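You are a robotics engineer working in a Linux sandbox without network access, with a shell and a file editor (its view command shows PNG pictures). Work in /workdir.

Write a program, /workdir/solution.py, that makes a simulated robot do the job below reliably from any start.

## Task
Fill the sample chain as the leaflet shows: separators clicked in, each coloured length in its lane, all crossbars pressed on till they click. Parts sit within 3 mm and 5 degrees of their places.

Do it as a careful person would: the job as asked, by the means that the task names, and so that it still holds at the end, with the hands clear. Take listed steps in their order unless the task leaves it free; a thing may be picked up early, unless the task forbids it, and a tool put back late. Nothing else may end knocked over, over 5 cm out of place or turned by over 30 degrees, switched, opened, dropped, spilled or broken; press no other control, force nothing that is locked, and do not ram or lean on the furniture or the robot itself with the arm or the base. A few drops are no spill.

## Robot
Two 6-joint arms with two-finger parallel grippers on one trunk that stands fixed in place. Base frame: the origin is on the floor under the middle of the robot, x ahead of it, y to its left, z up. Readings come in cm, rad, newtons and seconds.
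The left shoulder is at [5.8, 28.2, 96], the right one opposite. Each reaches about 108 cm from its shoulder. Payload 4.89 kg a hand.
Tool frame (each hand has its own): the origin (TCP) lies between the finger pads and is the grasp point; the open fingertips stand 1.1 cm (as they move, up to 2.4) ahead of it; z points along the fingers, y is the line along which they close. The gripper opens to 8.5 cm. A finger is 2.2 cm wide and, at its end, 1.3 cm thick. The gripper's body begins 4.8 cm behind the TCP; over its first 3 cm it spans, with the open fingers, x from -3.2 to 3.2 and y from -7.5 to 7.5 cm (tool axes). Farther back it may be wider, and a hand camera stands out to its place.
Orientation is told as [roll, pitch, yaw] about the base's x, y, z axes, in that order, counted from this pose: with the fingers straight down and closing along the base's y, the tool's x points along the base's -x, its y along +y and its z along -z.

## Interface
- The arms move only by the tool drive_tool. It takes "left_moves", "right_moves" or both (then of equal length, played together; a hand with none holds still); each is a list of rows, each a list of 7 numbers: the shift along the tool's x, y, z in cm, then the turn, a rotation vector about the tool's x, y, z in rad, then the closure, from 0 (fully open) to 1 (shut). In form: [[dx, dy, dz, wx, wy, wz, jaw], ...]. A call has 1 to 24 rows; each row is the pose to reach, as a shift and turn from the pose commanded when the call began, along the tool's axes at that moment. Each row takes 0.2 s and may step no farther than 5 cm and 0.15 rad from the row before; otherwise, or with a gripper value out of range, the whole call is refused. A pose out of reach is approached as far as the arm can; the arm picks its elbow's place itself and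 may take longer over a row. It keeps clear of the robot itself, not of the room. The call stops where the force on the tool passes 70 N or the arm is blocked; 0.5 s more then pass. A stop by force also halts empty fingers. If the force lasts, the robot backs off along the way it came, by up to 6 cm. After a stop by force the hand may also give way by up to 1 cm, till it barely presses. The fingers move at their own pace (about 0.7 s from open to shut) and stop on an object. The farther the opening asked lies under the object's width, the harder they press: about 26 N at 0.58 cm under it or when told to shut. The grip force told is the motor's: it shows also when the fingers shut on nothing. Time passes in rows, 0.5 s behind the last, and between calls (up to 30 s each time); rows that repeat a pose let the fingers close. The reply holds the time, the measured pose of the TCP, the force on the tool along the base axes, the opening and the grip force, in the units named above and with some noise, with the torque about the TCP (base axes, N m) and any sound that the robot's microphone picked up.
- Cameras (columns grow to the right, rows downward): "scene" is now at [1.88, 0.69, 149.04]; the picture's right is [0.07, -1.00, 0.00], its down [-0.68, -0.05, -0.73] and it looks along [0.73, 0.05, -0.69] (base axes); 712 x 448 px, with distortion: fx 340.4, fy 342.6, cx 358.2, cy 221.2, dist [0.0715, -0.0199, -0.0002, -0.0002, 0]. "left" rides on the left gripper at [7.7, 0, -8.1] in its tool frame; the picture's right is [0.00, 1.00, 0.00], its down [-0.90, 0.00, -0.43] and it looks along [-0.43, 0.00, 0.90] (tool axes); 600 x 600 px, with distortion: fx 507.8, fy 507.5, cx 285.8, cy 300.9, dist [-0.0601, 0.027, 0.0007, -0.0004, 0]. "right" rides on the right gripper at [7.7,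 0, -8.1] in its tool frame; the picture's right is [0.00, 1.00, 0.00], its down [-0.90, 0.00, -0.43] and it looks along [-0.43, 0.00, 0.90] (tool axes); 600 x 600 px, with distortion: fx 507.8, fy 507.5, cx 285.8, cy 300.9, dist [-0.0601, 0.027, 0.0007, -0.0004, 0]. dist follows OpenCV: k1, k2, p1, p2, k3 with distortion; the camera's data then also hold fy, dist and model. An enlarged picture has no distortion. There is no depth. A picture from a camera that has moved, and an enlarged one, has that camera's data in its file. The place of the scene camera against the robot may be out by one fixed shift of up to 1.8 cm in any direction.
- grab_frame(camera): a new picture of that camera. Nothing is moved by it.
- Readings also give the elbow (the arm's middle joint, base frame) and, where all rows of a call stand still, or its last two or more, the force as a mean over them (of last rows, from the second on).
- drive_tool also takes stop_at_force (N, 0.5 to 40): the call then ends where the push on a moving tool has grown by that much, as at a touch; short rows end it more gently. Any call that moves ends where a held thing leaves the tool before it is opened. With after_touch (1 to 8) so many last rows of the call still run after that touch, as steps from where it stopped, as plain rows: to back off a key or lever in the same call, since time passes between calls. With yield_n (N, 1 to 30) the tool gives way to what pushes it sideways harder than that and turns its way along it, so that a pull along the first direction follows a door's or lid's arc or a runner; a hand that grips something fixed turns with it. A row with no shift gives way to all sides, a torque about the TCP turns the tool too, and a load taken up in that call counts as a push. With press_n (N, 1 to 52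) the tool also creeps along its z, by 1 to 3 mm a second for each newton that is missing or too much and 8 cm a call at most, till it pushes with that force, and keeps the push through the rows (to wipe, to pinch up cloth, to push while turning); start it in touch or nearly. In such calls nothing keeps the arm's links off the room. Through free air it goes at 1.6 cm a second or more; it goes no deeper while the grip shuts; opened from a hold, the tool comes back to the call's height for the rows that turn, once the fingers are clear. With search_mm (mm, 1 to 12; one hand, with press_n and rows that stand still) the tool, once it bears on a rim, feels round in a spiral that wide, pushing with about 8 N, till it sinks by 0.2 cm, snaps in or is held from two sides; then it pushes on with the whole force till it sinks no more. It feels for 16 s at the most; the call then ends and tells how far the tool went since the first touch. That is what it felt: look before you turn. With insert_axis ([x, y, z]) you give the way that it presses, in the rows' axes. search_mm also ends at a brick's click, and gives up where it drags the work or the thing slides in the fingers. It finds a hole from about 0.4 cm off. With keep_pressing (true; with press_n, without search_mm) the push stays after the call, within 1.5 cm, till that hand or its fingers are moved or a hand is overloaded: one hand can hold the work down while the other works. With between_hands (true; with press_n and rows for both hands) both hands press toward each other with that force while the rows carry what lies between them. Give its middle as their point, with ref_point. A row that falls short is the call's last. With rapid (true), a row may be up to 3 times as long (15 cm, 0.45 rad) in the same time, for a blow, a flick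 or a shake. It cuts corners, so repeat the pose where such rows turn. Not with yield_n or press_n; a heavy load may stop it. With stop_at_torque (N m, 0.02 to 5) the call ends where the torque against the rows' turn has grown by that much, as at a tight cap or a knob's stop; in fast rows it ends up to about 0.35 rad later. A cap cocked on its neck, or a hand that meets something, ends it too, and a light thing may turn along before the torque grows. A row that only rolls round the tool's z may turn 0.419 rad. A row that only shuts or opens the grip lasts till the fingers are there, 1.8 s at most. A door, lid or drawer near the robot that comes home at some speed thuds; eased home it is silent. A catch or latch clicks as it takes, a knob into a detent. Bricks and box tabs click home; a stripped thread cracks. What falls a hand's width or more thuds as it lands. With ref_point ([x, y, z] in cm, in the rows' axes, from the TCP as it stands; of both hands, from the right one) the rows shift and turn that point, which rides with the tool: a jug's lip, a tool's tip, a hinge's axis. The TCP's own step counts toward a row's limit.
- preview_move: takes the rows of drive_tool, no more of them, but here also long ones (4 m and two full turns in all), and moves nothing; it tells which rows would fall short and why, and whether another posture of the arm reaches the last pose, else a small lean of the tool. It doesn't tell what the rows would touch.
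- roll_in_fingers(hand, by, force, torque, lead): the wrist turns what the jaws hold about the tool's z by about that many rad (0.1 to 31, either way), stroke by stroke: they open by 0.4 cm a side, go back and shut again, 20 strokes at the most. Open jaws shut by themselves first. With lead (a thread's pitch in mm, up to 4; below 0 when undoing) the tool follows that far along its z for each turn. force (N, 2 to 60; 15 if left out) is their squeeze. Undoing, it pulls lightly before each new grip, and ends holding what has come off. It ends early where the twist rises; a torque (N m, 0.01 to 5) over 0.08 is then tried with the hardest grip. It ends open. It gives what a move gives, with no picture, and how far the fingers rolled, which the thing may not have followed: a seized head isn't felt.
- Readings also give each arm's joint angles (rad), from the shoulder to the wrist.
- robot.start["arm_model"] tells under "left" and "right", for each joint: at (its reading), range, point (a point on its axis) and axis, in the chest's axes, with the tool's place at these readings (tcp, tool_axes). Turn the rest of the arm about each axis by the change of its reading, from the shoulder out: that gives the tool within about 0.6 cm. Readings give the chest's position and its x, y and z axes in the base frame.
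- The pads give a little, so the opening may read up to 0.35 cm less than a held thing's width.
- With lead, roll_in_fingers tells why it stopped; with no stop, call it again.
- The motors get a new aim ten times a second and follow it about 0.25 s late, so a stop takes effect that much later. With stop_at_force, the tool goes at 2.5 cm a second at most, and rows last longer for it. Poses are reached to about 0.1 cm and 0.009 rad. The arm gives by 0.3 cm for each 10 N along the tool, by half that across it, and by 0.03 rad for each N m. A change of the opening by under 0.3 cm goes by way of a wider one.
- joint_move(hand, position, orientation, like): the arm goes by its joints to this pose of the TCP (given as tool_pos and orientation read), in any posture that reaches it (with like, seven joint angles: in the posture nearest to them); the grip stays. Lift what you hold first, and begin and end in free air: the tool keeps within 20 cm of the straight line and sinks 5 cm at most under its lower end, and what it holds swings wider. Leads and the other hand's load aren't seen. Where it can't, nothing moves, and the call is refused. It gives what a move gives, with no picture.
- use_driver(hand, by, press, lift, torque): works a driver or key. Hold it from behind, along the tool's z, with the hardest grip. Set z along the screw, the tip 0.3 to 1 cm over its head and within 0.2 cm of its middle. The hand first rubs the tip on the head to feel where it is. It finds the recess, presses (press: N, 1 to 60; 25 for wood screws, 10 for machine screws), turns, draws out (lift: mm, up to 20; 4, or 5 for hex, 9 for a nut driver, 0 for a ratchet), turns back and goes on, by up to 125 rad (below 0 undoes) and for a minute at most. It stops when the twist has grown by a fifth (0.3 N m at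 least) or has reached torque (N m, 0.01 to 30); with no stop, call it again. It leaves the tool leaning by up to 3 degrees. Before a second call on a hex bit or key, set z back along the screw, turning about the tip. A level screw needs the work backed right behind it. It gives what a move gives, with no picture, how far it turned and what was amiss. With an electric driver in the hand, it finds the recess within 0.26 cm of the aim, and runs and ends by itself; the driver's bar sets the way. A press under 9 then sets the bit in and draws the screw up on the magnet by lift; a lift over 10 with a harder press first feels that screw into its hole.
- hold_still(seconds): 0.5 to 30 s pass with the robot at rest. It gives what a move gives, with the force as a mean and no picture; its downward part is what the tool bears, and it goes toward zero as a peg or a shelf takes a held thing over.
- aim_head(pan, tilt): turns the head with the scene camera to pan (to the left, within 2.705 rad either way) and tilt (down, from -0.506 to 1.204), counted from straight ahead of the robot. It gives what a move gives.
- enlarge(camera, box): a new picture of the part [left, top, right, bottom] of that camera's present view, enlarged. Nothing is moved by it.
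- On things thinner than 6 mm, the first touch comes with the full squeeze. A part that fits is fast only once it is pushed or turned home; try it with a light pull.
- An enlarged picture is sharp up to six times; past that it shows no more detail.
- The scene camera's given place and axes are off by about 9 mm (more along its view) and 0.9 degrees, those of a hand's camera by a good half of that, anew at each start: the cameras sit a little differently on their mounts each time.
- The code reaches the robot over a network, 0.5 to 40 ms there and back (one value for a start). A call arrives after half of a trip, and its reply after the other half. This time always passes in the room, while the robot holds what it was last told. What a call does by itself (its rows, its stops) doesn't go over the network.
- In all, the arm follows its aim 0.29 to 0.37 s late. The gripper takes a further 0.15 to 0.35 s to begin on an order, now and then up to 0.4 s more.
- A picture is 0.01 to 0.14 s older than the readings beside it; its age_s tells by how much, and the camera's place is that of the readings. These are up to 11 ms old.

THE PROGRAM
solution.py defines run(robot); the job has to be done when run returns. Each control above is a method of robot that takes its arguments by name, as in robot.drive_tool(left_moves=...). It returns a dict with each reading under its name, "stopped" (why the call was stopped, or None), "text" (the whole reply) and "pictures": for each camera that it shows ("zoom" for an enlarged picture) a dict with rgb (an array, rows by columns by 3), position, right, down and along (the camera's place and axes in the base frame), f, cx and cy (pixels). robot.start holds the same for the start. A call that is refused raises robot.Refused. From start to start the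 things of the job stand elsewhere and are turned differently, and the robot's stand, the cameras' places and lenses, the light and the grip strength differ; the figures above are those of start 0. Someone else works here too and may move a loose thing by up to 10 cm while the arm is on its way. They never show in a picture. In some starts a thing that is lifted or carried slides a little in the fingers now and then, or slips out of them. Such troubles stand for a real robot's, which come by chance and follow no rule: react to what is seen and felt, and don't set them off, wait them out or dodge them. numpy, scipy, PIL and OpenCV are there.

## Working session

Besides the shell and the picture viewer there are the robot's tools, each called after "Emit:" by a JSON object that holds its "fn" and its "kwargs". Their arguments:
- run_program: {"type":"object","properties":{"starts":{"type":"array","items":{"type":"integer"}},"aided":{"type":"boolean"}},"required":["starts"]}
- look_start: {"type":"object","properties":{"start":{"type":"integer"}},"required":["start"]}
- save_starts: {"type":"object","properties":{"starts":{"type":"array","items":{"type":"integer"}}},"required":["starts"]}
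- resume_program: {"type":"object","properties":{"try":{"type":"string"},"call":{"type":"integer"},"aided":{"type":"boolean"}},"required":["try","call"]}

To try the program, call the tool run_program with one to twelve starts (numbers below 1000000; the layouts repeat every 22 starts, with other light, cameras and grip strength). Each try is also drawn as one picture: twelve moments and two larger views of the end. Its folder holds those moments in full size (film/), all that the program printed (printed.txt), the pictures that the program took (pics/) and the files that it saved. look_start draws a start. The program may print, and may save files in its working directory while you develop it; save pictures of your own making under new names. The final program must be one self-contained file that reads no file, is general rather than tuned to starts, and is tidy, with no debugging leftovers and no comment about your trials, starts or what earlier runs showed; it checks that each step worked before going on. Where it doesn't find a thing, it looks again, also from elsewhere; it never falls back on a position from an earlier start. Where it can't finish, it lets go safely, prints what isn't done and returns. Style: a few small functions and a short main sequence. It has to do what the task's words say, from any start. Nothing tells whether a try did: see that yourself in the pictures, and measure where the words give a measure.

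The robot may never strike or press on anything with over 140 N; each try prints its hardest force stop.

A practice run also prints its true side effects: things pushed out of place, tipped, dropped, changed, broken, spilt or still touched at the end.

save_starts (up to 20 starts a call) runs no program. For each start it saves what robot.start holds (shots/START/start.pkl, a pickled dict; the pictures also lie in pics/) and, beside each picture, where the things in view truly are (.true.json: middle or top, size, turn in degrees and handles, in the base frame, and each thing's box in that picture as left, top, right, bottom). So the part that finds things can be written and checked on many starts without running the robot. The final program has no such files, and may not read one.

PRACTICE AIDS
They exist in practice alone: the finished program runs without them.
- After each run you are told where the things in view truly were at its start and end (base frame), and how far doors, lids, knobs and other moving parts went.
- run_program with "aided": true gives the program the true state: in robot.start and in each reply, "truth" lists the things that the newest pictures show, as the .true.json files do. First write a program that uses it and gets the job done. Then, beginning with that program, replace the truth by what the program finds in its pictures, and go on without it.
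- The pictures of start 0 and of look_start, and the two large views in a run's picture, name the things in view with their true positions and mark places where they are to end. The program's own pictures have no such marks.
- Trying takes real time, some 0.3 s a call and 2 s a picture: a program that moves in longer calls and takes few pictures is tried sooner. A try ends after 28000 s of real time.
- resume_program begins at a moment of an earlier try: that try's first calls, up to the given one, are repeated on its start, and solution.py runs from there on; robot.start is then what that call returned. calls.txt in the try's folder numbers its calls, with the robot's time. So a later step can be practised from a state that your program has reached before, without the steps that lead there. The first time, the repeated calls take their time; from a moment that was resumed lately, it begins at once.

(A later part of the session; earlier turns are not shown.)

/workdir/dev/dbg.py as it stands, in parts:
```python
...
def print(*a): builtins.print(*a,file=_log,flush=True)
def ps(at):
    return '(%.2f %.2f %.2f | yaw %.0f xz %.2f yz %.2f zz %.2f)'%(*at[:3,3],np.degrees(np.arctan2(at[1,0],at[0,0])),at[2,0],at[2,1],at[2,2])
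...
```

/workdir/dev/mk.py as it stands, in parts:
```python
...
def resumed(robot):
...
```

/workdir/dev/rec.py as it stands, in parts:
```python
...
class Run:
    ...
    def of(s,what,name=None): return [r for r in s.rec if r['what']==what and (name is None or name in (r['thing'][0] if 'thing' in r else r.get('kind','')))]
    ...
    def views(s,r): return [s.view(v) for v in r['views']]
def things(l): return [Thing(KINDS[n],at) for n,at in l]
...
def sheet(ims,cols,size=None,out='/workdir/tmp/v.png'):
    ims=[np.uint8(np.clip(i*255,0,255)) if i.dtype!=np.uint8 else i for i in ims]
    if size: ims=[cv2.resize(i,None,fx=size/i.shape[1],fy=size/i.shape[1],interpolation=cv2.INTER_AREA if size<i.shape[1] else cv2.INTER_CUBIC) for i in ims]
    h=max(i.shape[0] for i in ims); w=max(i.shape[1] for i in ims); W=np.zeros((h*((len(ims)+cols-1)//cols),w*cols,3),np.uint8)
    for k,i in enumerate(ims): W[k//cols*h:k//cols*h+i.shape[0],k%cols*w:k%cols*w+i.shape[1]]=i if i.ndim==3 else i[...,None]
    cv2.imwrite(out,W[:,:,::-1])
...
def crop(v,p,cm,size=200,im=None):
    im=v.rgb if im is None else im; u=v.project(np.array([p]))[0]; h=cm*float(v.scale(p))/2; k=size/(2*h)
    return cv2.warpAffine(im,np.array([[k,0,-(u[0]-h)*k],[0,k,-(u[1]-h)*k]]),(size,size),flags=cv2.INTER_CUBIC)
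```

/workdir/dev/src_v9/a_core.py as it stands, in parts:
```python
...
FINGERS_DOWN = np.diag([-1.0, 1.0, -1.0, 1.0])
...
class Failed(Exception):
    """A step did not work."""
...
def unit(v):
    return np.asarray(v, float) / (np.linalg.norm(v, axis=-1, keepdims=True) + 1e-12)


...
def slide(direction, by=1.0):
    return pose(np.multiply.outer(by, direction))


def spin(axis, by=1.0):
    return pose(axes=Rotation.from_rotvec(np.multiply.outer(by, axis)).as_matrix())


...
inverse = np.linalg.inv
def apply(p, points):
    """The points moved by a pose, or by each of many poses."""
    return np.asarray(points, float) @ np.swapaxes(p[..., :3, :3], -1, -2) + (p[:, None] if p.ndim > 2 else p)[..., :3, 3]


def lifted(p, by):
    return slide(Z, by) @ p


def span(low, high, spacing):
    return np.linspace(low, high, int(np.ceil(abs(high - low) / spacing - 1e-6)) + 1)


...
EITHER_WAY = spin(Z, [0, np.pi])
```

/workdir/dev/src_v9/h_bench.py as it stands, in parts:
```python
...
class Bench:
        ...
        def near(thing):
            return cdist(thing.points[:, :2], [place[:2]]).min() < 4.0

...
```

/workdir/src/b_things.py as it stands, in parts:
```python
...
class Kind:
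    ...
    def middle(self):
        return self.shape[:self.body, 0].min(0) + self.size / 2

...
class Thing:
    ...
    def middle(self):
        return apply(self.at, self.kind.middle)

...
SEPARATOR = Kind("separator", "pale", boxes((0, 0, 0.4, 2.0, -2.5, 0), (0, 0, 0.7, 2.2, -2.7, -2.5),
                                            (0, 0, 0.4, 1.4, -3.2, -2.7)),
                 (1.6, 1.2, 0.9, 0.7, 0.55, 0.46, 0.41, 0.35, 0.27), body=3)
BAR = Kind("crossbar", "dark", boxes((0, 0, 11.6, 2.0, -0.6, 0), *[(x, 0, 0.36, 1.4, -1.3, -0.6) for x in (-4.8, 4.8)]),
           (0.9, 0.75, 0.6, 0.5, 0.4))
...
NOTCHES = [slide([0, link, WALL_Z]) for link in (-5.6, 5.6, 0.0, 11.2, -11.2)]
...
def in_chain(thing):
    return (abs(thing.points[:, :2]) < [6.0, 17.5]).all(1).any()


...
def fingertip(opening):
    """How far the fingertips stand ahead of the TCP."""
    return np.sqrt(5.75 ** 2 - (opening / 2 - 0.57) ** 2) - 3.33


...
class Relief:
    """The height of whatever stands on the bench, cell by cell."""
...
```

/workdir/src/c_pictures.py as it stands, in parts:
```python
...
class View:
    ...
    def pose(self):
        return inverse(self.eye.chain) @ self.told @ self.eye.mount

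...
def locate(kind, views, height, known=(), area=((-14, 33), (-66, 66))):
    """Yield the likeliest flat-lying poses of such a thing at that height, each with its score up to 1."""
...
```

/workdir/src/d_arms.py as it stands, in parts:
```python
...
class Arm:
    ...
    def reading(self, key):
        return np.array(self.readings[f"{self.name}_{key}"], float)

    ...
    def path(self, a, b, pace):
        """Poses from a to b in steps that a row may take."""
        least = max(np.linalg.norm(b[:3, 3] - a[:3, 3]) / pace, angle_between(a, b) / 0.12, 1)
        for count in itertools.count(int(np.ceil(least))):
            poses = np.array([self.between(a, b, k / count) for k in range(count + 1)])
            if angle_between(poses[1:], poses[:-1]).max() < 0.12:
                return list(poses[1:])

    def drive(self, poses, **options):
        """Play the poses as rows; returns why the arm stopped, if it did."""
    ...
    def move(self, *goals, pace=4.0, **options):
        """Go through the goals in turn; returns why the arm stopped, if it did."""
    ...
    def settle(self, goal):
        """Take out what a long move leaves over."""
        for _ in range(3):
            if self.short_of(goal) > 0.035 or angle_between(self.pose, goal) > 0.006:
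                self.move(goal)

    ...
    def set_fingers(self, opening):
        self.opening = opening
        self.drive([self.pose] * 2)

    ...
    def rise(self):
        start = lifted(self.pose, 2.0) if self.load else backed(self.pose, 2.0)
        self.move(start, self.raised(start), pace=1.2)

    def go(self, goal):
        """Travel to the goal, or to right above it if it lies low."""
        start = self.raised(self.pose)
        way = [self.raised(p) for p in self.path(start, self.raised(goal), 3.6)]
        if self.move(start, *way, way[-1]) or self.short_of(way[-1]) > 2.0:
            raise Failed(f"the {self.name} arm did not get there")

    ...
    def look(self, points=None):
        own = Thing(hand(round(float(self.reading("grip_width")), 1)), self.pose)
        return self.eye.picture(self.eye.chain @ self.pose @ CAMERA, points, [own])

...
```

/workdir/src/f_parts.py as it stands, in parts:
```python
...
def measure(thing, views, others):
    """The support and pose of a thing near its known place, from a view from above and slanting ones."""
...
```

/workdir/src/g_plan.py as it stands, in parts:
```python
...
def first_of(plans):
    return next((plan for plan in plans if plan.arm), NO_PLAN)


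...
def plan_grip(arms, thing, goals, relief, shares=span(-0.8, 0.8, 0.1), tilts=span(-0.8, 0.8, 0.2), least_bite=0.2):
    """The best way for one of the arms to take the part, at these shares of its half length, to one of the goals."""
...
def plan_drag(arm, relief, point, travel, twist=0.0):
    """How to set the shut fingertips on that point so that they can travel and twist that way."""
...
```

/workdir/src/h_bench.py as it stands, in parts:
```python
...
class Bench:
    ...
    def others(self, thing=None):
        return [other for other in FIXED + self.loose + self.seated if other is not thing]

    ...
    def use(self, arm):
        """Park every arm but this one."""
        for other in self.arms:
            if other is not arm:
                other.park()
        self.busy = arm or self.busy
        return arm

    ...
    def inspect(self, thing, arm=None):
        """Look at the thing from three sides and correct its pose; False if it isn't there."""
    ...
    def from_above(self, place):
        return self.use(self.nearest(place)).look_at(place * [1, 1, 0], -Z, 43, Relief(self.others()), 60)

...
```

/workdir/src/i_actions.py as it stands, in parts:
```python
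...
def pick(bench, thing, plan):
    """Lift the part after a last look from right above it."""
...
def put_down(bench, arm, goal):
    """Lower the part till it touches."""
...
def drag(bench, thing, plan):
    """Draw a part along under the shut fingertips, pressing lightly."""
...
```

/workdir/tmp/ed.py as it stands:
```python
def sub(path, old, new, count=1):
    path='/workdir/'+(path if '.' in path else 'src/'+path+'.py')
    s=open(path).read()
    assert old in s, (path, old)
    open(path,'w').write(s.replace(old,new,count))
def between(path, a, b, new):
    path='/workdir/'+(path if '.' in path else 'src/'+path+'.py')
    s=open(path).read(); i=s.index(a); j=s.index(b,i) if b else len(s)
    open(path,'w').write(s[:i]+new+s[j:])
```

```bash
cd /workdir; grep -h "TRIAL pivot" runs/020*/log.txt | cut -c1-520; echo; grep -h "TRIAL length" runs/020*/log.txt | cut -c1-200; echo; grep -h "PROBE" runs/019*/log.txt | sort | cut -c1-100 | awk 'NR%2==0'; echo; grep -h "TRIAL ridge" runs/019*/log.txt | cut -c1-260 | head -20; grep -n "" runs/026_start102/log.txt | sed -n 76,90p | cut -c1-200; tail -5 runs/026_start102/log.txt | cut -c1-200
```

```text
TRIAL pivot sq0.08 w 6.2 z0 1.00 stop 1 pad 1.87 [-0.8 -0.5  1.6] [(array([3.41, 2.57, 1.3 ]), 94, array([-0.4,  0.2,  0.6]), None), (array([3.41, 2.57, 1.3 ]), 94, array([-0.8, -0.3, -0.4]), None)] end pad 4.97 False [3.41 2.57 1.3 ] 94 free [3.41 2.57 1.3 ] 94
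TRIAL pivot sq0.08 w 6.5 z0 1.01 stop 1 pad 1.86 [-1.2 -0.2  1.2] [(array([ 3.42, -2.95,  1.3 ]), 94, array([ 0.1, -0.3, -0.2]), None), (array([ 3.42, -2.95,  1.3 ]), 94, array([-0.4,  0.1,  0.5]), None)] end pad 4.94 False [ 3.42 -2.95  1.3 ] 94 free [ 3.42 -2.95  1.3 ] 94
TRIAL pivot sq0.08 w 6.5 z0 1.04 stop 1 pad 1.74 [-1.  -0.1  0.6] [(array([3.37, 8.82, 1.3 ]), 94, array([-0.7,  1.1,  0.3]), None), (array([3.37, 8.82, 1.3 ]), 94, array([-0.1,  0.6,  0.2]), None)] end pad 4.80 False [3.37 8.82 1.3 ] 94 free [3.37 8.82 1.3 ] 94
TRIAL pivot sq0.08 w 6.3 z0 1.00 stop 1 pad 1.85 [-0.6 -0.5  2.7] [(array([ 3.36, -7.97,  1.3 ]), 94, array([-0.1,  0.9, -0.5]), None), (array([ 3.36, -7.97,  1.3 ]), 94, array([0. , 0.4, 0.2]), None)] end pad 4.96 False [ 3.36 -7.97  1.3 ] 94 free [ 3.36 -7.97  1.3 ] 94
TRIAL pivot sq0.08 w 6.3 z0 0.97 stop 1 pad 1.94 [-0.7 -0.4  1.1] [(array([ 3.45, -2.43,  1.3 ]), 94, array([-0.7, -0.3, -0.5]), None), (array([ 3.45, -2.43,  1.3 ]), 94, array([ 0.3, -0.1, -0.2]), None)] end pad 5.05 False [ 3.45 -2.43  1.3 ] 94 free [ 3.45 -2.43  1.3 ] 94
TRIAL pivot sq0.20 w 6.5 z0 1.00 stop 1 pad 1.49 [-2.   0.2  2.8] [(array([ 3.24, -8.02,  1.3 ]), 94, array([-0.1,  0.1,  0.8]), None), (array([ 3.24, -8.02,  1.3 ]), 94, array([0.2, 0.2, 0.1]), None)] end pad 4.59 False [ 3.24 -8.02  1.3 ] 94 free [ 3.24 -8.02  1.3 ] 94

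TRIAL length d0.30 r0.10 UP+HELD at [1.17 2.65] z0 1.28 tipz 1.27 Fz -0.6 w 3.20 3.20 grip 9.2 9.5 low [1.21 2.67 2.2 ] 94 high [1.02 2.87 6.7 ] 94 None None None
TRIAL length d0.15 r0.10 no at [1.2  2.66] z0 1.28 tipz 1.28 Fz 1.6 w 3.15 3.09 grip 2.0 0.1 low [1.21 2.67 1.3 ] 94 high [1.21 2.67 1.3 ] 94 None None None
TRIAL length d0.20 r0.14 no at [1.16 2.63] z0 1.94 tipz 1.88 Fz -0.3 w 3.00 3.00 grip 0.1 0.1 low [1.11 2.67 1.3 ] 94 high [1.11 2.67 1.3 ] 94 None None None
TRIAL length d0.30 r0.10 no at [ 1.19 -2.98] z0 1.32 tipz 1.37 Fz 2.1 w 3.00 2.91 grip 2.3 0.2 low [ 1.32 -2.96  1.3 ] 94 high [ 1.32 -2.96  1.3 ] 94 None None None
TRIAL length d0.20 r0.14 no at [ 1.34 -2.97] z0 1.39 tipz 1.34 Fz 1.5 w 2.96 2.96 grip 0.3 0.1 low [ 1.52 -2.95  1.3 ] 94 high [ 1.52 -2.95  1.3 ] 94 None None None
TRIAL length d0.15 r0.10 no at [ 1.48 -2.98] z0 1.29 tipz 1.28 Fz 0.3 w 3.16 3.09 grip 2.3 0.0 low [ 1.52 -3.05  1.3 ] 94 high [ 1.52 -3.05  1.3 ] 94 None None None
TRIAL length d0.20 r0.14 no at [-1.21  8.45] z0 1.76 tipz 1.71 Fz -0.3 w 2.99 2.99 grip 0.1 0.1 low [-1.09  8.48  1.3 ] 94 high [-1.09  8.48  1.3 ] 94 None None None
TRIAL length d0.15 r0.10 UP+HELD at [-1.28  8.5 ] z0 1.20 tipz 1.21 Fz 1.7 w 3.20 3.20 grip 4.2 3.7 low [-1.29  8.48  2.2 ] 93 high [-1.29  8.38  6.8 ] 93 None None None
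TRIAL length d0.30 r0.10 no at [-1.23  8.03] z0 1.21 tipz 1.29 Fz 3.9 w 2.78 2.89 grip 1.2 0.0 low [-1.49  7.98  1.3 ] 94 high [-1.49  7.98  1.3 ] 94 stopped in row 4 (left hand): the held thing left 
TRIAL length d0.30 r0.10 UP+HELD at [-1.22  2.55] z0 1.23 tipz 1.24 Fz 1.6 w 3.21 3.21 grip 7.3 7.4 low [-1.26  2.48  2.2 ] 94 high [-1.56  2.38  6.6 ] 94 None None None
TRIAL length d0.15 r0.10 UP at [-1.18  2.57] z0 1.26 tipz 1.25 Fz 1.4 w 3.19 4.59 grip 4.0 0.0 low [-1.06  2.68  2.3 ] 93 high [-3.15  7.38  1.7 ] 107 None None stopped in row 3 (left hand): the held 
TRIAL length d0.30 r0.10 no at [1.2  8.67] z0 1.46 tipz 1.39 Fz 1.3 w 2.91 2.89 grip 0.4 0.1 low [1.27 8.73 1.3 ] 94 high [1.27 8.73 1.3 ] 94 None None None
TRIAL length d0.15 r0.10 no at [1.35 8.68] z0 1.87 tipz 1.81 Fz -0.3 w 3.08 3.08 grip 0.1 0.1 low [1.27 8.73 1.3 ] 94 high [1.27 8.73 1.3 ] 94 None None None
TRIAL length d0.20 r0.14 no at [1.34 8.69] z0 1.54 tipz 1.47 Fz 0.6 w 3.03 3.03 grip 0.0 0.1 low [1.37 8.73 1.3 ] 94 high [1.37 8.73 1.3 ] 94 None None None
TRIAL length d0.15 r0.10 no at [ 1.11 -8.07] z0 1.83 tipz 1.79 Fz 0.5 w 3.09 3.10 grip 0.5 0.1 low [ 1.06 -8.07  1.3 ] 94 high [ 1.06 -8.07  1.3 ] 94 None None None
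TRIAL length d0.30 r0.10 no at [ 1.26 -8.  ] z0 1.85 tipz 1.80 Fz 1.3 w 2.93 2.93 grip 0.0 0.0 low [ 1.26 -8.07  1.3 ] 94 high [ 1.26 -8.07  1.3 ] 94 None None None
TRIAL length d0.20 r0.14 no at [ 1.18 -7.86] z0 1.98 tipz 1.93 Fz 0.2 w 3.01 3.01 grip 0.0 0.1 low [ 1.16 -7.97  1.3 ] 94 high [ 1.16 -7.97  1.3 ] 94 None None None
TRIAL length d0.20 r0.14 no at [ 1.16 -2.34] z0 1.94 tipz 1.89 Fz -0.7 w 3.01 3.01 grip 0.1 0.1 low [ 1.15 -2.43  1.3 ] 94 high [ 1.15 -2.43  1.3 ] 94 None None None
TRIAL length d0.15 r0.10 no at [ 1.12 -2.39] z0 1.83 tipz 1.79 Fz 0.8 w 3.05 3.05 grip 0.1 0.1 low [ 1.15 -2.43  1.3 ] 94 high [ 1.15 -2.43  1.3 ] 94 None None None
TRIAL length d0.30 r0.10 no at [ 1.12 -2.29] z0 1.83 tipz 1.80 Fz 0.9 w 2.91 2.91 grip 0.1 0.2 low [ 1.15 -2.33  1.3 ] 94 high [ 1.15 -2.33  1.3 ] 94 None None None
TRIAL length d0.20 r0.14 no at [ 1.17 -8.06] z0 2.04 tipz 1.98 Fz -0.9 w 2.96 3.02 grip 0.1 0.1 low [ 1.14 -8.13  1.3 ] 94 high [ 1.14 -8.13  1.3 ] 94 None None None
TRIAL length d0.15 r0.10 no at [ 1.19 -8.06] z0 1.84 tipz 1.82 Fz 0.4 w 2.99 3.03 grip 0.0 0.1 low [ 1.14 -8.13  1.3 ] 94 high [ 1.14 -8.13  1.3 ] 94 None None None
TRIAL length d0.30 r0.10 no at [ 1.18 -8.07] z0 1.74 tipz 1.66 Fz -0.3 w 2.94 2.94 grip 0.1 0.0 low [ 1.14 -8.13  1.3 ] 94 high [ 1.14 -8.13  1.3 ] 94 None None None

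PROBE w 0.3 read 0.35 stop 1 tipz 0.98 y 0.00
PROBE w 0.3 read 0.40 stop 1 tipz 1.00 y -0.01
PROBE w 0.8 read 0.81 stop 1 tipz 1.35 y 0.01
PROBE w 1.1 read 1.06 stop 1 tipz 1.47 y -0.00
PROBE w 1.1 read 1.09 stop 1 tipz 1.48 y -0.01
PROBE w 1.1 read 1.10 stop 1 tipz 1.48 y 0.02
PROBE w 1.1 read 1.12 stop 1 tipz 1.54 y -0.05
PROBE w 1.4 read 1.38 stop 1 tipz 1.59 y -0.08
PROBE w 1.4 read 1.41 stop 1 tipz 1.54 y 0.01
PROBE w 1.7 read 1.66 stop 1 tipz 1.57 y 0.04
PROBE w 1.7 read 1.67 stop 1 tipz 1.61 y 0.03
PROBE w 1.7 read 1.70 stop 1 tipz 1.63 y -0.01
PROBE w 1.7 read 1.73 stop 1 tipz 1.59 y 0.19
PROBE w 2.0 read 1.98 stop 1 tipz 1.56 y -0.07
PROBE w 2.0 read 2.00 stop 1 tipz 1.61 y -0.01

TRIAL ridge no foot [-0.25 -7.9 ] axis [-1.    0.04 -0.05] stop 1 off [0.03 0.03] tipz 1.58 -> 1.65 F [ 0.3 -0.8  1.1] w 0.00 0.00 0.00 grip 35 truth [-1.28 -7.83  1.3 ] tilt 94 None
TRIAL ridgepress no foot [-0.17 -7.93] axis [-1.    0.03 -0.05] stop 1 off [ 0.02 -0.07] tipz 1.45 -> 1.56 F [-0.4 -0.3  6.2] w 0.00 0.00 0.00 grip 35 truth [-1.18 -7.83  1.3 ] tilt 94 None
TRIAL ridgeroll no foot [-0.06 -7.89] axis [-1.    0.04 -0.05] stop 1 off [-0.05 -0.02] tipz 1.39 -> 1.58 F [1.2 0.3 3.2] w 0.02 0.02 0.02 grip 36 truth [-1.18 -7.83  1.3 ] tilt 94 None
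TRIAL ridgeroll no foot [-0.02  8.38] axis [-0.99 -0.11 -0.03] stop 1 off [0.01 0.01] tipz 1.41 -> 1.61 F [-0.5  0.3  3.6] w 0.01 0.01 0.01 grip 31 truth [-1.13  8.21  1.3 ] tilt 94 None
TRIAL ridgepress no foot [-0.16  8.72] axis [-0.99 -0.09 -0.06] stop 1 off [-0.02  0.02] tipz 1.46 -> 1.55 F [-0.2  0.2  5.4] w 0.02 0.02 0.02 grip 31 truth [-1.13  8.61  1.3 ] tilt 94 None
TRIAL ridge no foot [-0.01  8.75] axis [-0.99 -0.09 -0.06] stop 1 off [ 0.   -0.04] tipz 1.47 -> 1.61 F [-0.3 -0.4  3.4] w 0.02 0.02 0.02 grip 32 truth [-1.03  8.61  1.3 ] tilt 94 None
TRIAL ridgeroll no foot [-0.22 -3.06] axis [-1.    0.05 -0.05] stop 1 off [0.04 0.  ] tipz 1.44 -> 1.67 F [-0.2 -0.2  0.8] w 0.00 0.00 0.00 grip 27 truth [-1.24 -2.97  1.3 ] tilt 94 None
TRIAL ridgepress no foot [-0.26 -2.87] axis [-1.    0.04 -0.06] stop 1 off [ 0.06 -0.01] tipz 1.51 -> 1.58 F [-0.1 -0.1  5.7] w 0.01 0.01 0.01 grip 23 truth [-1.24 -2.77  1.3 ] tilt 94 None
TRIAL ridge no foot [-0.19 -2.81] axis [-1.    0.03 -0.07] stop 1 off [-0.    0.04] tipz 1.49 -> 1.63 F [0.4 0.2 3. ] w 0.03 0.03 0.03 grip 27 truth [-1.24 -2.77  1.3 ] tilt 94 None
TRIAL ridgepress no foot [-0.06 -7.92] axis [ 1.   -0.03 -0.08] stop 1 off [ 0.03 -0.  ] tipz 1.60 -> 1.62 F [0.3 0.4 5.3] w 0.00 0.00 0.00 grip 24 truth [ 0.97 -7.99  1.3 ] tilt 94 None
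TRIAL ridgeroll no foot [-0.19 -7.9 ] axis [ 1.   -0.02 -0.06] stop 1 off [-0.02 -0.02] tipz 1.71 -> 1.74 F [ 0.8 -0.3 -0.3] w 0.00 0.00 0.00 grip 22 truth [ 0.87 -7.99  1.3 ] tilt 94 None
TRIAL ridge no foot [-0.19 -7.91] axis [ 1.   -0.02 -0.06] stop 1 off [ 0.03 -0.04] tipz 1.63 -> 1.69 F [-0.4  0.8  0.8] w 0.04 0.04 0.04 grip 21 truth [ 0.87 -7.99  1.3 ] tilt 94 None
TRIAL ridge no foot [-0.07 -8.55] axis [ 1.   -0.03 -0.04] stop 1 off [-0.01 -0.02] tipz 1.47 -> 1.63 F [0.2 0.  2.8] w 0.01 0.01 0.01 grip 23 truth [ 0.8 -8.6  1.3] tilt 94 None
TRIAL ridgepress no foot [-0.31 -8.54] axis [ 1.   -0.01 -0.01] stop 1 off [0.06 0.09] tipz 1.46 -> 1.60 F [-0.5 -0.2  5.7] w 0.01 0.01 0.01 grip 22 truth [ 0.8 -8.7  1.3] tilt 94 None
TRIAL ridgeroll no foot [-0.25 -8.63] axis [ 1.   -0.   -0.04] stop 1 off [ 0.05 -0.01] tipz 1.41 -> 1.62 F [ 0.  -0.8  3.4] w 0.01 0.01 0.01 grip 24 truth [ 0.9 -8.6  1.3] tilt 94 None
TRIAL ridgepress no foot [-0.34 -8.37] axis [-1.   -0.    0.05] stop 1 off [-0.02 -0.1 ] tipz 1.48 -> 1.59 F [-0.5 -0.2  6.8] w 0.00 0.00 0.00 grip 34 truth [-1.28 -8.39  1.3 ] tilt 94 None
TRIAL ridgeroll no foot [-0.31 -7.9 ] axis [-1.    0.03 -0.04] stop 1 off [0.03 0.  ] tipz 1.52 -> 1.64 F [-1.1  0.   3.1] w 0.00 0.00 0.00 grip 34 truth [-1.38 -7.89  1.3 ] tilt 94 None
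TRIAL ridge no foot [-0.12 -7.9 ] axis [-1.    0.03 -0.07] stop 1 off [0.02 0.  ] tipz 1.60 -> 1.66 F [-0.1 -0.4  1.6] w 0.00 0.00 0.00 grip 32 truth [-1.18 -7.89  1.3 ] tilt 94 None
TRIAL ridgepress no foot [-0.08 -2.83] axis [-1.   -0.02 -0.02] stop 1 off [-0.04  0.05] tipz 1.43 -> 1.54 F [ 0.1 -0.4  6.1] w 0.01 0.01 0.01 grip 19 truth [-1.09 -2.92  1.3 ] tilt 94 None
TRIAL ridgeroll no foot [ 0.06 -2.85] axis [-1.   -0.02 -0.06] stop 1 off [-0.   -0.05] tipz 1.38 -> 1.58 F [ 0.1 -0.2  3.9] w 0.00 0.00 0.00 grip 20 truth [-0.99 -2.92  1.3 ] tilt 94 None
76: #176 PICK left separator cost 0.01 open 3.6 toolz [-0. -0. -1.] held [-0.   0.   0.8] -> (0.00 -5.60 4.30 | yaw 0 xz 0.00 yz 0.00 zz 1.00) bite 1.60 from (5.29 33.97 3.91 | yaw 27 xz -0.00 yz 0.00
77:   #182 grip w 2.01 f 29 tool [ 5.22 33.89  4.68] held [-0.11  0.04  0.77]
78:Trying again: the separator slipped out.
79: #184 let_go
80:#194 find separator x1
81:  candidate 1.39 (2.60 8.20 2.80 | yaw 0 xz 0.00 yz 0.00 zz 1.00)
82: #200 measure l separator sup 1.69 (4.10 8.50 1.22 | yaw -170 xz -1.00 yz 0.00 zz -0.05) moved 2.20 11.6s
83:  candidate 0.15 (-0.40 8.10 2.80 | yaw 0 xz 0.00 yz 0.00 zz 1.00)
84:  candidate 0.15 (5.60 8.20 2.80 | yaw 0 xz 0.00 yz 0.00 zz 1.00)
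85:  candidate 0.11 (4.10 10.80 2.80 | yaw 0 xz 0.00 yz 0.00 zz 1.00)
86:#200 t455 real 685 cpu 94 rss 300 ADVANCE separator [ 0.  -5.6  4.3] seated 1
87: #200 DRAG left separator at (2.83 8.19 4.04 | yaw 180 xz 0.00 yz 0.00 zz -1.00) by [-3.92  0.15  0.  ]
88:   #203 t477 l {'stop_at_force': 2} at [2.81 8.2  4.11] load None F [ 0.5 -0.4  0.7] w 0.0 None stopped in row 12 (left hand): the force on the tool changed by as much as was asked; the commanded p
89:#207 t487 real 707 cpu 95 rss 300 ADVANCE separator [ 0.  -5.6  4.3] seated 1
90: #214 measure l separator sup 1.53 (2.06 8.29 1.19 | yaw 8 xz 1.00 yz 0.00 zz -0.08) moved 0.30 11.3s
   #846 t2011 l {'stop_at_force': 2} at [-2.48  2.82  4.1 ] load None F [-0.8  0.3  0.5] w 0.0 None stopped in row 12 (left hand): the force on the tool changed by as much as was asked; the commanded 
Stopped: the work gets no further.
 #849 let_go
Not in place: separator, separator, separator, separator, separator, blue length, grey length, orange length, green length, crossbar, crossbar, crossbar, crossbar, crossbar.
END #855 real 2218 cpu 458 rss 300
```

```bash
cd /workdir; ls runs/026_start102/pics | sed -n 100,140p | tr '\n' ' '; cat tmp/mm.py; cat dev/rec.py | head -60
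```

```text
134_zoom.png 136_zoom.json 136_zoom.png 139_zoom.json 139_zoom.png 142_zoom.json 142_zoom.png 145_zoom.json 145_zoom.png 147_zoom.json 147_zoom.png 150_zoom.json 150_zoom.png 153_zoom.json 153_zoom.png 155_zoom.json 155_zoom.png 160_zoom.json 160_zoom.png 163_zoom.json 163_zoom.png 165_zoom.json 165_zoom.png 167_zoom.json 167_zoom.png 169_zoom.json 169_zoom.png 173_zoom.json 173_zoom.png 177_zoom.json 177_zoom.png 179_zoom.json 179_zoom.png 185_zoom.json 185_zoom.png 187_zoom.json 187_zoom.png 189_zoom.json 189_zoom.png 193_zoom.json 193_zoom.png import sys,glob
from PIL import Image, ImageDraw
def mont(files,out,cols=3,size=600):
    rows=(len(files)+cols-1)//cols
    W=Image.new('RGB',(cols*size,rows*size))
    for i,f in enumerate(files):
        im=Image.open(f).convert('RGB'); s=size/max(im.size); im=im.resize((int(im.size[0]*s),int(im.size[1]*s)),Image.LANCZOS)
        ImageDraw.Draw(im).text((3,3),f.split('/')[-1],fill=(255,0,0))
        W.paste(im,((i%cols)*size,(i//cols)*size))
    W.save(out)
if __name__=='__main__':
    d=glob.glob('runs/%03d_*%s'%(int(sys.argv[1].split('.')[0]),'start'+sys.argv[1].split('.')[1] if '.' in sys.argv[1] else ''))[0]; cols=int(sys.argv[2]); size=int(sys.argv[3])
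    fs=[]
    for a in sys.argv[4:]: fs+=sorted(glob.glob(f'{d}/pics/{int(a):03d}_*.png'))
    mont(fs,'tmp/v.png',cols,size)
# offline access to the records of a dev run
import pickle,glob,json,time,sys,os
exec(compile(''.join(open(f).read() for f in sorted(glob.glob('/workdir/src/*.py')) if 'z_main' not in f),'src','exec'))
np.set_printoptions(precision=2, suppress=True, linewidth=190)
KINDS={k.name:k for k in globals().values() if isinstance(k,Kind)}|{k.name:k for k in LANES}
class E_(Eye):
    def __init__(s,n,c,m,t): s.name,s.chain,s.mount,s.tint=n,c,m,t
def ps(at): return '(%.2f %.2f %.2f | yaw %.0f xz %.2f yz %.2f zz %.2f)'%(*at[:3,3],np.degrees(np.arctan2(at[1,0],at[0,0])),at[2,0],at[2,1],at[2,2])
class Run:
    def __init__(s,name):
        s.name=name; s.dir=f'/workdir/runs/{name}'; s.rec=pickle.load(open(s.dir+'/rec.pkl','rb'))
        calls=[int(l.split()[0]) for l in open(s.dir+'/calls.txt') if 'enlarge' in l]
        files=sorted(glob.glob(s.dir+'/pics/*_zoom.png'),key=lambda f:int(os.path.basename(f).split('_')[0]))
        s.file=dict(zip(calls,files)); s.ok=len(calls)==len(files)
    def of(s,what,name=None): return [r for r in s.rec if r['what']==what and (name is None or name in (r['thing'][0] if 'thing' in r else r.get('kind','')))]
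    def view(s,v):
        f=s.file[v['n']]; d=json.load(open(f[:-3]+'json')); d['rgb']=cv2.imread(f)[:,:,::-1].copy()
        w=View(d,E_(v['name'],v['chain'],v['mount'],v['tint']),[Thing(hand(round(o,1)),at) for at,o in v['own']]); w.rgb=d['rgb']; w.n=v['n']; return w
    def views(s,r): return [s.view(v) for v in r['views']]
def things(l): return [Thing(KINDS[n],at) for n,at in l]
def runs(n): return [Run(os.path.basename(d)) for d in sorted(glob.glob('/workdir/runs/%03d_start*'%n),key=lambda d:int(d.split('start')[1])) if os.path.exists(d+'/rec.pkl')]
def tplace(t,eye): return apply(inverse(eye.chain),t['centre'])*[1,1,0]+Z*(t['centre'][2]-74)
def middle(thing): return apply(thing.at,np.array([thing.kind.shape[:,0].min(0),thing.kind.shape[:,1].max(0)]).mean(0))
def terr(thing,truth,eye):
    key={'rack':'cable rest','tray':'crossbar stand','stand':'separator stand'}.get(thing.kind.name,thing.kind.name.split()[0])
    c=[t for t in truth or [] if (t['name']==key or (thing.kind.round and key in t['name']))]
    if not c: return np.full(3,99.),None
    t=min(c,key=lambda t:np.linalg.norm(tplace(t,eye)-middle(thing))); return middle(thing)-tplace(t,eye),t
def sheet(ims,cols,size=None,out='/workdir/tmp/v.png'):
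    ims=[np.uint8(np.clip(i*255,0,255)) if i.dtype!=np.uint8 else i for i in ims]
    if size: ims=[cv2.resize(i,None,fx=size/i.shape[1],fy=size/i.shape[1],interpolation=cv2.INTER_AREA if size<i.shape[1] else cv2.INTER_CUBIC) for i in ims]
    h=max(i.shape[0] for i in ims); w=max(i.shape[1] for i in ims); W=np.zeros((h*((len(ims)+cols-1)//cols),w*cols,3),np.uint8)
    for k,i in enumerate(ims): W[k//cols*h:k//cols*h+i.shape[0],k%cols*w:k%cols*w+i.shape[1]]=i if i.ndim==3 else i[...,None]
    cv2.imwrite(out,W[:,:,::-1])
def lab(im,t,s=.5):
    im=im.copy(); cv2.putText(im,t,(3,int(26*s)),0,s,(255,0,0),1 if s<.6 else 2); return im
def draw(v,ts,im=None,col=(255,0,255)):
    im=v.rgb.copy() if im is None else im
    for t in ts:
        p,_,_=outline(t.kind,apply(inverse(t.at),v.pose[:3,3]))
        for u in v.project(apply(t.at,p)):
            if abs(u).max()<5000: cv2.circle(im,tuple(int(round(c*8)) for c in u),6,col,-1,cv2.LINE_AA,3)
    return im
def crop(v,p,cm,size=200,im=None):
    im=v.rgb if im is None else im; u=v.project(np.array([p]))[0]; h=cm*float(v.scale(p))/2; k=size/(2*h)
    return cv2.warpAffine(im,np.array([[k,0,-(u[0]-h)*k],[0,k,-(u[1]-h)*k]]),(size,size),flags=cv2.INTER_CUBIC)
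```

```bash
cd /workdir
cat > dev/e19.py <<'EOF'

RNG=np.random.default_rng()
def loose_truth(eye):
    return [(apply(inverse(eye.chain),t['centre'])*[1,1,0]+Z*(t['centre'][2]-74),t) for t in _S['robot'].truth if t['name']=='separator']
def tipz(arm): return apply(arm.pose,Z*fingertip(float(arm.reading('grip_width'))))[2]
def where(arm,near):
    arm.look(); return min(loose_truth(arm.eye),key=lambda p:np.linalg.norm(p[0][:2]-near[:2]),default=(np.zeros(3),{'tilt':-1}))
def say(*a): print(*a); builtins.print(*a)
def ledge_trial(bench,arm,th,roll,delta,press,w=1.5):
    out=unit(-th.at[:3,2]*[1,1,0]); mid=apply(th.at,-2.85*Z); mid[2]=1.45; mid[1]=5.6*(mid[1]//5.6)+2.8
    T=slide(mid)@spin(Z,np.arctan2(out[1],out[0])-np.pi/2)@spin(X,-roll)@FINGERS_DOWN@slide(Z,-fingertip(w)); tool=min(T@EITHER_WAY,key=arm.strain)
    arm.opening=w; arm.go(tool); arm.move(lifted(tool,0.9),pace=0.5,stop_at_force=3); arm.settle(lifted(tool,0.9))
    st=arm.move(lifted(tool,-0.45),pace=0.1,stop_at_force=1.5); z0=tipz(arm); off=arm.pose[:2,3]-tool[:2,3]; P=lifted(arm.pose,-press)
    if press: arm.move(P,P)
    arm.opening=0.7-delta; arm.drive([arm.pose]*3); w1=float(arm.reading('grip_width')); g1=float(arm.reading('grip_force')); z1=tipz(arm); F=arm.reading('wrist_force')
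    s1=arm.move(lifted(P,1.0),pace=0.25); L1=where(arm,mid); w2=float(arm.reading('grip_width')); g2=float(arm.reading('grip_force')); L=L1; s2=s3=None
    if L1[0][2]>1.8:
        s2=arm.move(lifted(P,5.5),pace=1.2); L=where(arm,mid)
    say('TRIAL r%.2f d%.2f p%.2f %s%s at %s off %s z %.2f %.2f Fz %.1f w %.2f %.2f grip %.1f %.1f low %s %s high %s %s'%(roll,delta,press,'UP' if L1[0][2]>1.8 else 'no','+HELD' if L[0][2]>4 else '',mid[:2],off,z0,z1,F[2],w1,w2,g1,g2,L1[0],L1[1]['tilt'],L[0],L[1]['tilt']),bool(s1),bool(s2))
    arm.move(lifted(P,0.9),pace=0.6,stop_at_force=2); arm.move(lifted(P,0.15),pace=0.15,stop_at_force=1.5); arm.set_fingers(w); arm.move(lifted(P,2),pace=1); arm.rise()
def bring(bench,arm,th):
    for k in range(6):
        if not bench.inspect(th,arm): raise Failed('not found')
        if abs(th.at[2,0])<0.9 or th.middle[2]>1.52: raise Failed('not flat '+ps(th.at))
        side=-np.sign(th.at[0,2]); off=-1.1*side-apply(th.at,-2.85*Z)[0]; twist=-np.arctan(th.at[1,2]/th.at[0,2])
        if abs(off)<0.6 and abs(twist)<0.25: return
        p=first_of(plan_drag(arm,Relief(bench.others(th)),th.middle+0.35*Z,off*X*s,twist*s) for s in (1.6,1,0.5))
        if not p.arm: raise Failed('no drag')
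        drag(bench,th,p); bench.tried.clear()
TRIALS=[(0.2,0.28,0),(0.12,0.28,0),(0.2,0.28,0.08),(0.28,0.28,0),(0.2,0.45,0),(0.2,0.18,0.04)]
def experiment(robot):
    bench=resumed(robot); arm=bench.use(bench.arms[0]); bench.from_above(np.zeros(3)); say([(c,t['tilt']) for c,t in loose_truth(arm.eye)])
    th=next(t for t in bench.loose if t.kind is SEPARATOR and in_chain(t))
    try:
        for trial in TRIALS:
            bring(bench,arm,th); ledge_trial(bench,arm,th,*trial)
    except Failed as e: say('failed',e)
EOF
python3 dev/mk.py dev/e19.py 026_start102 200
```

```text
1723 lines
```

Emit:
{"fn": "resume_program", "kwargs": {"try": "026_start102", "call": 200, "aided": true}}

```text
start 102: the program ran to its end; ended at 466 s after 10 calls; force stops 0; side effects: none; picture: runs/027_start102/film.png
truly, at the start (base frame, cm): orange servo cable sample middle [94.2, 12.8, 76.2], turned -96.0 degrees; blue air hose sample middle [101.3, 12.0, 76.0], turned -96.0 degrees; grey control cable sample middle [97.7, 12.4, 76.1], turned -96.0 degrees; green encoder cable sample middle [90.6, 13.2, 76.0], turned -96.0 degrees; separator middle [80.0, 41.9, 76.3], turned -63.0 degrees; separator middle [82.5, 36.9, 76.3], turned -63.0 degrees; separator middle [84.0, 43.9, 76.3], turned -63.0 degrees; separator middle [86.5, 38.9, 76.3], turned -63.0 degrees; separator middle [88.0, 45.9, 76.3], turned -63.0 degrees; separator middle [90.5, 40.9, 76.3], turned -63.0 degrees; crossbar middle [67.6, -4.5, 74.6], turned -13.0 degrees; crossbar middle [84.9, -22.5, 75.7], turned 6.0 degrees; crossbar middle [74.5, -34.8, 74.6], turned 115.0 degrees; crossbar middle [76.5, -21.9, 75.7], turned -35.0 degrees; crossbar middle [100.2, -28.1, 74.9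], turned -133.0 degrees; crossbar stand middle [84.6, -25.0, 74.9], turned -84.0 degrees
truly, at the end (base frame, cm): orange servo cable sample middle [94.2, 12.8, 76.2], turned -96.0 degrees; blue air hose sample middle [101.3, 12.0, 76.0], turned -96.0 degrees; grey control cable sample middle [97.7, 12.4, 76.1], turned -96.0 degrees; green encoder cable sample middle [90.6, 13.2, 76.0], turned -96.0 degrees; separator middle [79.9, 41.9, 76.3], turned -63.0 degrees; separator middle [82.5, 36.9, 76.3], turned -63.0 degrees; separator middle [78.3, 19.2, 75.6], turned -179.0 degrees; separator middle [86.5, 38.9, 76.3], turned -63.0 degrees; separator middle [81.1, 4.4, 76.7], turned -89.0 degrees; separator middle [90.5, 41.0, 76.3], turned -63.0 degrees; crossbar middle [67.6, -4.5, 74.6], turned -13.0 degrees; crossbar middle [84.9, -22.5, 75.7], turned 6.0 degrees; crossbar middle [74.5, -34.8, 74.6], turned 115.0 degrees; crossbar middle [76.5, -21.9, 75.7], turned -35.0 degrees; crossbar middle [100.2, -28.1, 74.9], turned -133.0 degrees; cable rest middle [95.9, 12.6, 75.0], turned -96.0 degrees
[(array([ 1.27, 31.93,  2.3 ]), 0), (array([ 3.9 , 26.94,  2.3 ]), 0), (array([-0.21,  9.22,  1.6 ]), 76), (array([ 7.89, 28.96,  2.3 ]), 0), (array([ 2.67, -5.57,  2.7 ]), 0), (array([11.87, 31.08,  2.3 ]), 0)]
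failed not flat (-0.22 10.78 2.06 | yaw 93 xz -0.96 yz 0.01 zz 0.27)
seated 1 calls 210 retries []
```

```bash
cd /workdir; python3 - <<'EOF'
import sys; sys.path.insert(0,'/workdir/tmp')
from ed import *
between('dev/e19.py','def experiment(robot):',None,'''def plant(bench,y,side):
    th=next(t for t in bench.loose if t.kind is SEPARATOR and not in_chain(t))
    goal=slide([-1.6*side,y,1.1])@spin(Z,RNG.uniform(-.1,.1))@spin(Y,0.3*side)@slide(Z,3.2)
    plan=plan_grip(bench.arms,th,goal@EITHER_WAY,Relief(bench.others(th)),[0],span(-0.4,0.4,0.2)); arm=pick(bench,th,plan); put_down(bench,arm,plan.goal); th=bench.loose[-1]
    th.at=slide([-0.2*side,y,3.0]); return arm,th
def experiment(robot):
    bench=resumed(robot); next(t for t in bench.loose if t.kind is SEPARATOR and in_chain(t)).at=slide([-0.22,10.78,2.06])@spin(X,-1.3)@spin(Z,np.pi/2)
    arm,th=plant(bench,2.8,1)
    try:
        for trial in TRIALS:
            bring(bench,arm,th); ledge_trial(bench,arm,th,*trial)
    except Failed as e: say('failed',e)
''')
EOF
python3 dev/mk.py dev/e19.py 026_start102 200
```

```text
1728 lines
```

Emit:
{"fn": "resume_program", "kwargs": {"try": "026_start102", "call": 200, "aided": true}}

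```text
start 102: the program ran to its end; ended at 923 s after 192 calls; force stops 0; side effects: none; picture: runs/028_start102/film.png
truly, at the start (base frame, cm): orange servo cable sample middle [94.2, 12.8, 76.2], turned -96.0 degrees; blue air hose sample middle [101.3, 12.0, 76.0], turned -96.0 degrees; grey control cable sample middle [97.7, 12.4, 76.1], turned -96.0 degrees; green encoder cable sample middle [90.6, 13.2, 76.0], turned -96.0 degrees; separator middle [80.0, 41.9, 76.3], turned -63.0 degrees; separator middle [82.5, 36.9, 76.3], turned -63.0 degrees; separator middle [84.0, 43.9, 76.3], turned -63.0 degrees; separator middle [86.5, 38.9, 76.3], turned -63.0 degrees; separator middle [88.0, 45.9, 76.3], turned -63.0 degrees; separator middle [90.5, 40.9, 76.3], turned -63.0 degrees; crossbar middle [67.6, -4.5, 74.6], turned -13.0 degrees; crossbar middle [84.9, -22.5, 75.7], turned 6.0 degrees; crossbar middle [74.5, -34.8, 74.6], turned 115.0 degrees; crossbar middle [76.5, -21.9, 75.7], turned -35.0 degrees; crossbar middle [100.2, -28.1, 74.9], turned -133.0 degrees; crossbar stand middle [84.6, -25.0, 74.9], turned -84.0 degrees
truly, at the end (base frame, cm): orange servo cable sample middle [94.2, 12.8, 76.2], turned -96.0 degrees; blue air hose sample middle [101.3, 12.0, 76.0], turned -96.0 degrees; grey control cable sample middle [97.7, 12.4, 76.1], turned -96.0 degrees; green encoder cable sample middle [90.6, 13.2, 76.0], turned -96.0 degrees; separator middle [80.9, 12.5, 75.3], turned -93.0 degrees; separator middle [78.3, 19.2, 75.6], turned -179.0 degrees; separator middle [86.5, 38.9, 76.3], turned -63.0 degrees; separator middle [81.1, 4.4, 76.7], turned -89.0 degrees; separator middle [90.5, 41.0, 76.3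], turned -63.0 degrees; crossbar middle [67.6, -4.5, 74.6], turned -13.0 degrees; crossbar middle [84.9, -22.5, 75.7], turned 6.0 degrees; crossbar middle [74.5, -34.8, 74.6], turned 115.0 degrees; crossbar middle [76.5, -21.9, 75.7], turned -35.0 degrees; crossbar middle [100.2, -28.1, 74.9], turned -133.0 degrees; cable rest middle [95.9, 12.6, 75.0], turned -96.0 degrees; separator stand middle [85.2, 41.5, 74.6], turned -63.0 degrees
TRIAL r0.20 d0.28 p0.00 UP+HELD at [1.54 2.8 ] off [0.07 0.04] z 1.35 1.44 Fz 3.0 w 0.68 0.68 grip 25.2 25.0 low [2.83 2.53 2.  ] 93 high [2.93 2.63 6.8 ] 93 False False
TRIAL r0.12 d0.28 p0.00 no at [1.55 2.8 ] off [-0.05  0.03] z 1.61 1.62 Fz 0.3 w 0.34 0.34 grip 0.0 0.1 low [2.63 2.53 1.3 ] 94 high [2.63 2.53 1.3 ] 94 False False
TRIAL r0.20 d0.28 p0.08 UP+HELD at [1.32 2.8 ] off [-0. -0.] z 1.36 1.42 Fz 2.4 w 0.70 0.70 grip 25.0 25.0 low [2.53 2.53 2.  ] 91 high [2.43 2.53 6.8 ] 91 False False
TRIAL r0.28 d0.28 p0.00 no at [1.31 2.8 ] off [0.01 0.02] z 1.46 1.60 Fz 1.6 w 0.37 0.37 grip 0.0 0.0 low [2.73 2.63 1.3 ] 94 high [2.73 2.63 1.3 ] 94 False False
TRIAL r0.20 d0.45 p0.00 no at [1.42 2.8 ] off [-0.    0.01] z 1.36 1.64 Fz 5.8 w 0.00 0.21 grip 13.4 0.1 low [2.53 2.53 1.3 ] 94 high [2.53 2.53 1.3 ] 94 True False
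TRIAL r0.20 d0.18 p0.04 UP+HELD at [1.25 2.8 ] off [-0.   -0.06] z 1.34 1.42 Fz 1.7 w 0.73 0.73 grip 4.8 5.0 low [2.43 2.53 2.  ] 93 high [2.53 2.63 6.7 ] 93 False False
seated 1 calls 392 retries []
```

```bash
cd /workdir; cat > tmp/b1.py <<'EOF'
exec(open('/workdir/dev/rec.py').read())
R=Run('026_start104'); F=[r for r in R.of('find','crossbar') if r['n']>530][:6]
ims=[]
for r in F:
    vs=R.views(r); oth=things(r['others'])
    for h in (1.3,5.8):
        t=time.time(); print(r['n'],len(vs),h,[('%.2f'%s,ps(at)[:32]) for s,at in itertools.islice(locate(BAR,vs,h,oth),4)],'%.1f'%(time.time()-t))
M=[r for r in R.of('measure','crossbar') if r['n']>540][0]; vs=R.views(M); oth=things(M['others'])
for v in vs+R.views(F[0]): ims.append(crop(v,np.array([0,-11.2,5.]),18,400))
sheet(ims,4)
for near in (NOTCHES[4],lifted(NOTCHES[4],0.8),slide([0.3,-11.6,5.8])@spin(Z,0.05)):
    s,at=measure(Thing(BAR,near),vs,oth); print(s,ps(at))
EOF
OMP_NUM_THREADS=1 python3 tmp/b1.py
```

```text
536 1 1.3 [('0.03', '(0.70 8.70 1.30 | yaw 83 xz 0.00'), ('0.02', '(2.80 5.70 1.30 | yaw 119 xz 0.0'), ('0.01', '(-2.90 13.50 1.30 | yaw 133 xz 0'), ('0.01', '(-2.60 4.80 1.30 | yaw 50 xz 0.0')] 0.3
536 1 5.8 [('0.17', '(1.00 -8.10 5.80 | yaw 92 xz 0.0'), ('0.10', '(1.00 1.50 5.80 | yaw 92 xz 0.00'), ('0.08', '(4.30 -3.30 5.80 | yaw 87 xz 0.0'), ('0.03', '(4.00 4.80 5.80 | yaw 96 xz 0.00')] 0.3
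540 3 1.3 [('0.20', '(-8.30 -12.30 1.30 | yaw 92 xz 0'), ('0.20', '(-8.90 -4.20 1.30 | yaw 92 xz 0.'), ('0.16', '(-8.30 12.00 1.30 | yaw 92 xz 0.'), ('0.16', '(-8.90 3.60 1.30 | yaw 92 xz 0.0')] 0.4
540 3 5.8 [('0.80', '(28.60 51.00 5.80 | yaw 92 xz 0.'), ('0.56', '(32.80 45.00 5.80 | yaw 179 xz 0'), ('0.35', '(-12.20 11.10 5.80 | yaw 92 xz 0'), ('0.32', '(-12.20 -6.30 5.80 | yaw 92 xz 0')] 0.4
585 5 1.3 [('0.27', '(-14.00 16.80 1.30 | yaw 147 xz '), ('0.27', '(-14.00 5.10 1.30 | yaw 73 xz 0.'), ('0.27', '(-14.00 -2.10 1.30 | yaw 105 xz '), ('0.08', '(-0.20 9.60 1.30 | yaw 0 xz 0.00')] 0.5
585 5 5.8 [('0.34', '(-14.00 -18.60 5.80 | yaw 37 xz '), ('0.32', '(-14.00 18.60 5.80 | yaw 133 xz '), ('0.29', '(-12.80 0.30 5.80 | yaw 92 xz 0.'), ('0.27', '(-14.00 15.60 5.80 | yaw 105 xz ')] 0.5
636 1 1.3 [('0.08', '(1.90 3.90 1.30 | yaw 179 xz 0.0'), ('0.06', '(1.90 1.80 1.30 | yaw 151 xz 0.0'), ('0.05', '(0.70 -0.00 1.30 | yaw 92 xz 0.0'), ('0.04', '(2.80 6.00 1.30 | yaw 32 xz 0.00')] 0.3
636 1 5.8 [('0.18', '(0.40 -8.40 5.80 | yaw 92 xz 0.0'), ('0.13', '(0.10 -0.90 5.80 | yaw 92 xz 0.0'), ('0.09', '(4.60 -1.20 5.80 | yaw 32 xz 0.0'), ('0.06', '(2.20 1.20 5.80 | yaw 170 xz 0.0')] 0.3
640 3 1.3 [('0.20', '(-8.30 -12.30 1.30 | yaw 92 xz 0'), ('0.18', '(-8.90 -4.20 1.30 | yaw 92 xz 0.'), ('0.15', '(-8.30 12.30 1.30 | yaw 92 xz 0.'), ('0.15', '(-14.00 -66.00 1.30 | yaw 133 xz')] 0.4
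640 3 5.8 [('0.80', '(28.60 51.00 5.80 | yaw 92 xz 0.'), ('0.56', '(32.80 45.00 5.80 | yaw 179 xz 0'), ('0.35', '(-12.20 11.10 5.80 | yaw 92 xz 0'), ('0.32', '(-12.20 -6.30 5.80 | yaw 92 xz 0')] 0.3
667 5 1.3 [('0.28', '(-14.00 16.80 1.30 | yaw 147 xz '), ('0.28', '(-14.00 -1.80 1.30 | yaw 110 xz '), ('0.18', '(-14.00 5.40 1.30 | yaw 64 xz 0.'), ('0.08', '(0.10 9.60 1.30 | yaw 179 xz 0.0')] 0.5
667 5 5.8 [('0.34', '(-14.00 -17.40 5.80 | yaw 133 xz'), ('0.32', '(-13.10 -0.00 5.80 | yaw 92 xz 0'), ('0.30', '(-14.00 16.20 5.80 | yaw 110 xz '), ('0.27', '(-11.90 16.80 5.80 | yaw 142 xz ')] 0.5
0.41958189615231894 (0.92 -11.25 2.68 | yaw 90 xz -0.04 yz 0.00 zz 1.00)
0.12532946382032492 (1.82 -10.51 4.60 | yaw 86 xz 0.26 yz -0.87 zz -0.42)
0.1350447350076012 (1.82 -10.48 4.60 | yaw 86 xz 0.26 yz -0.87 zz -0.42)
```

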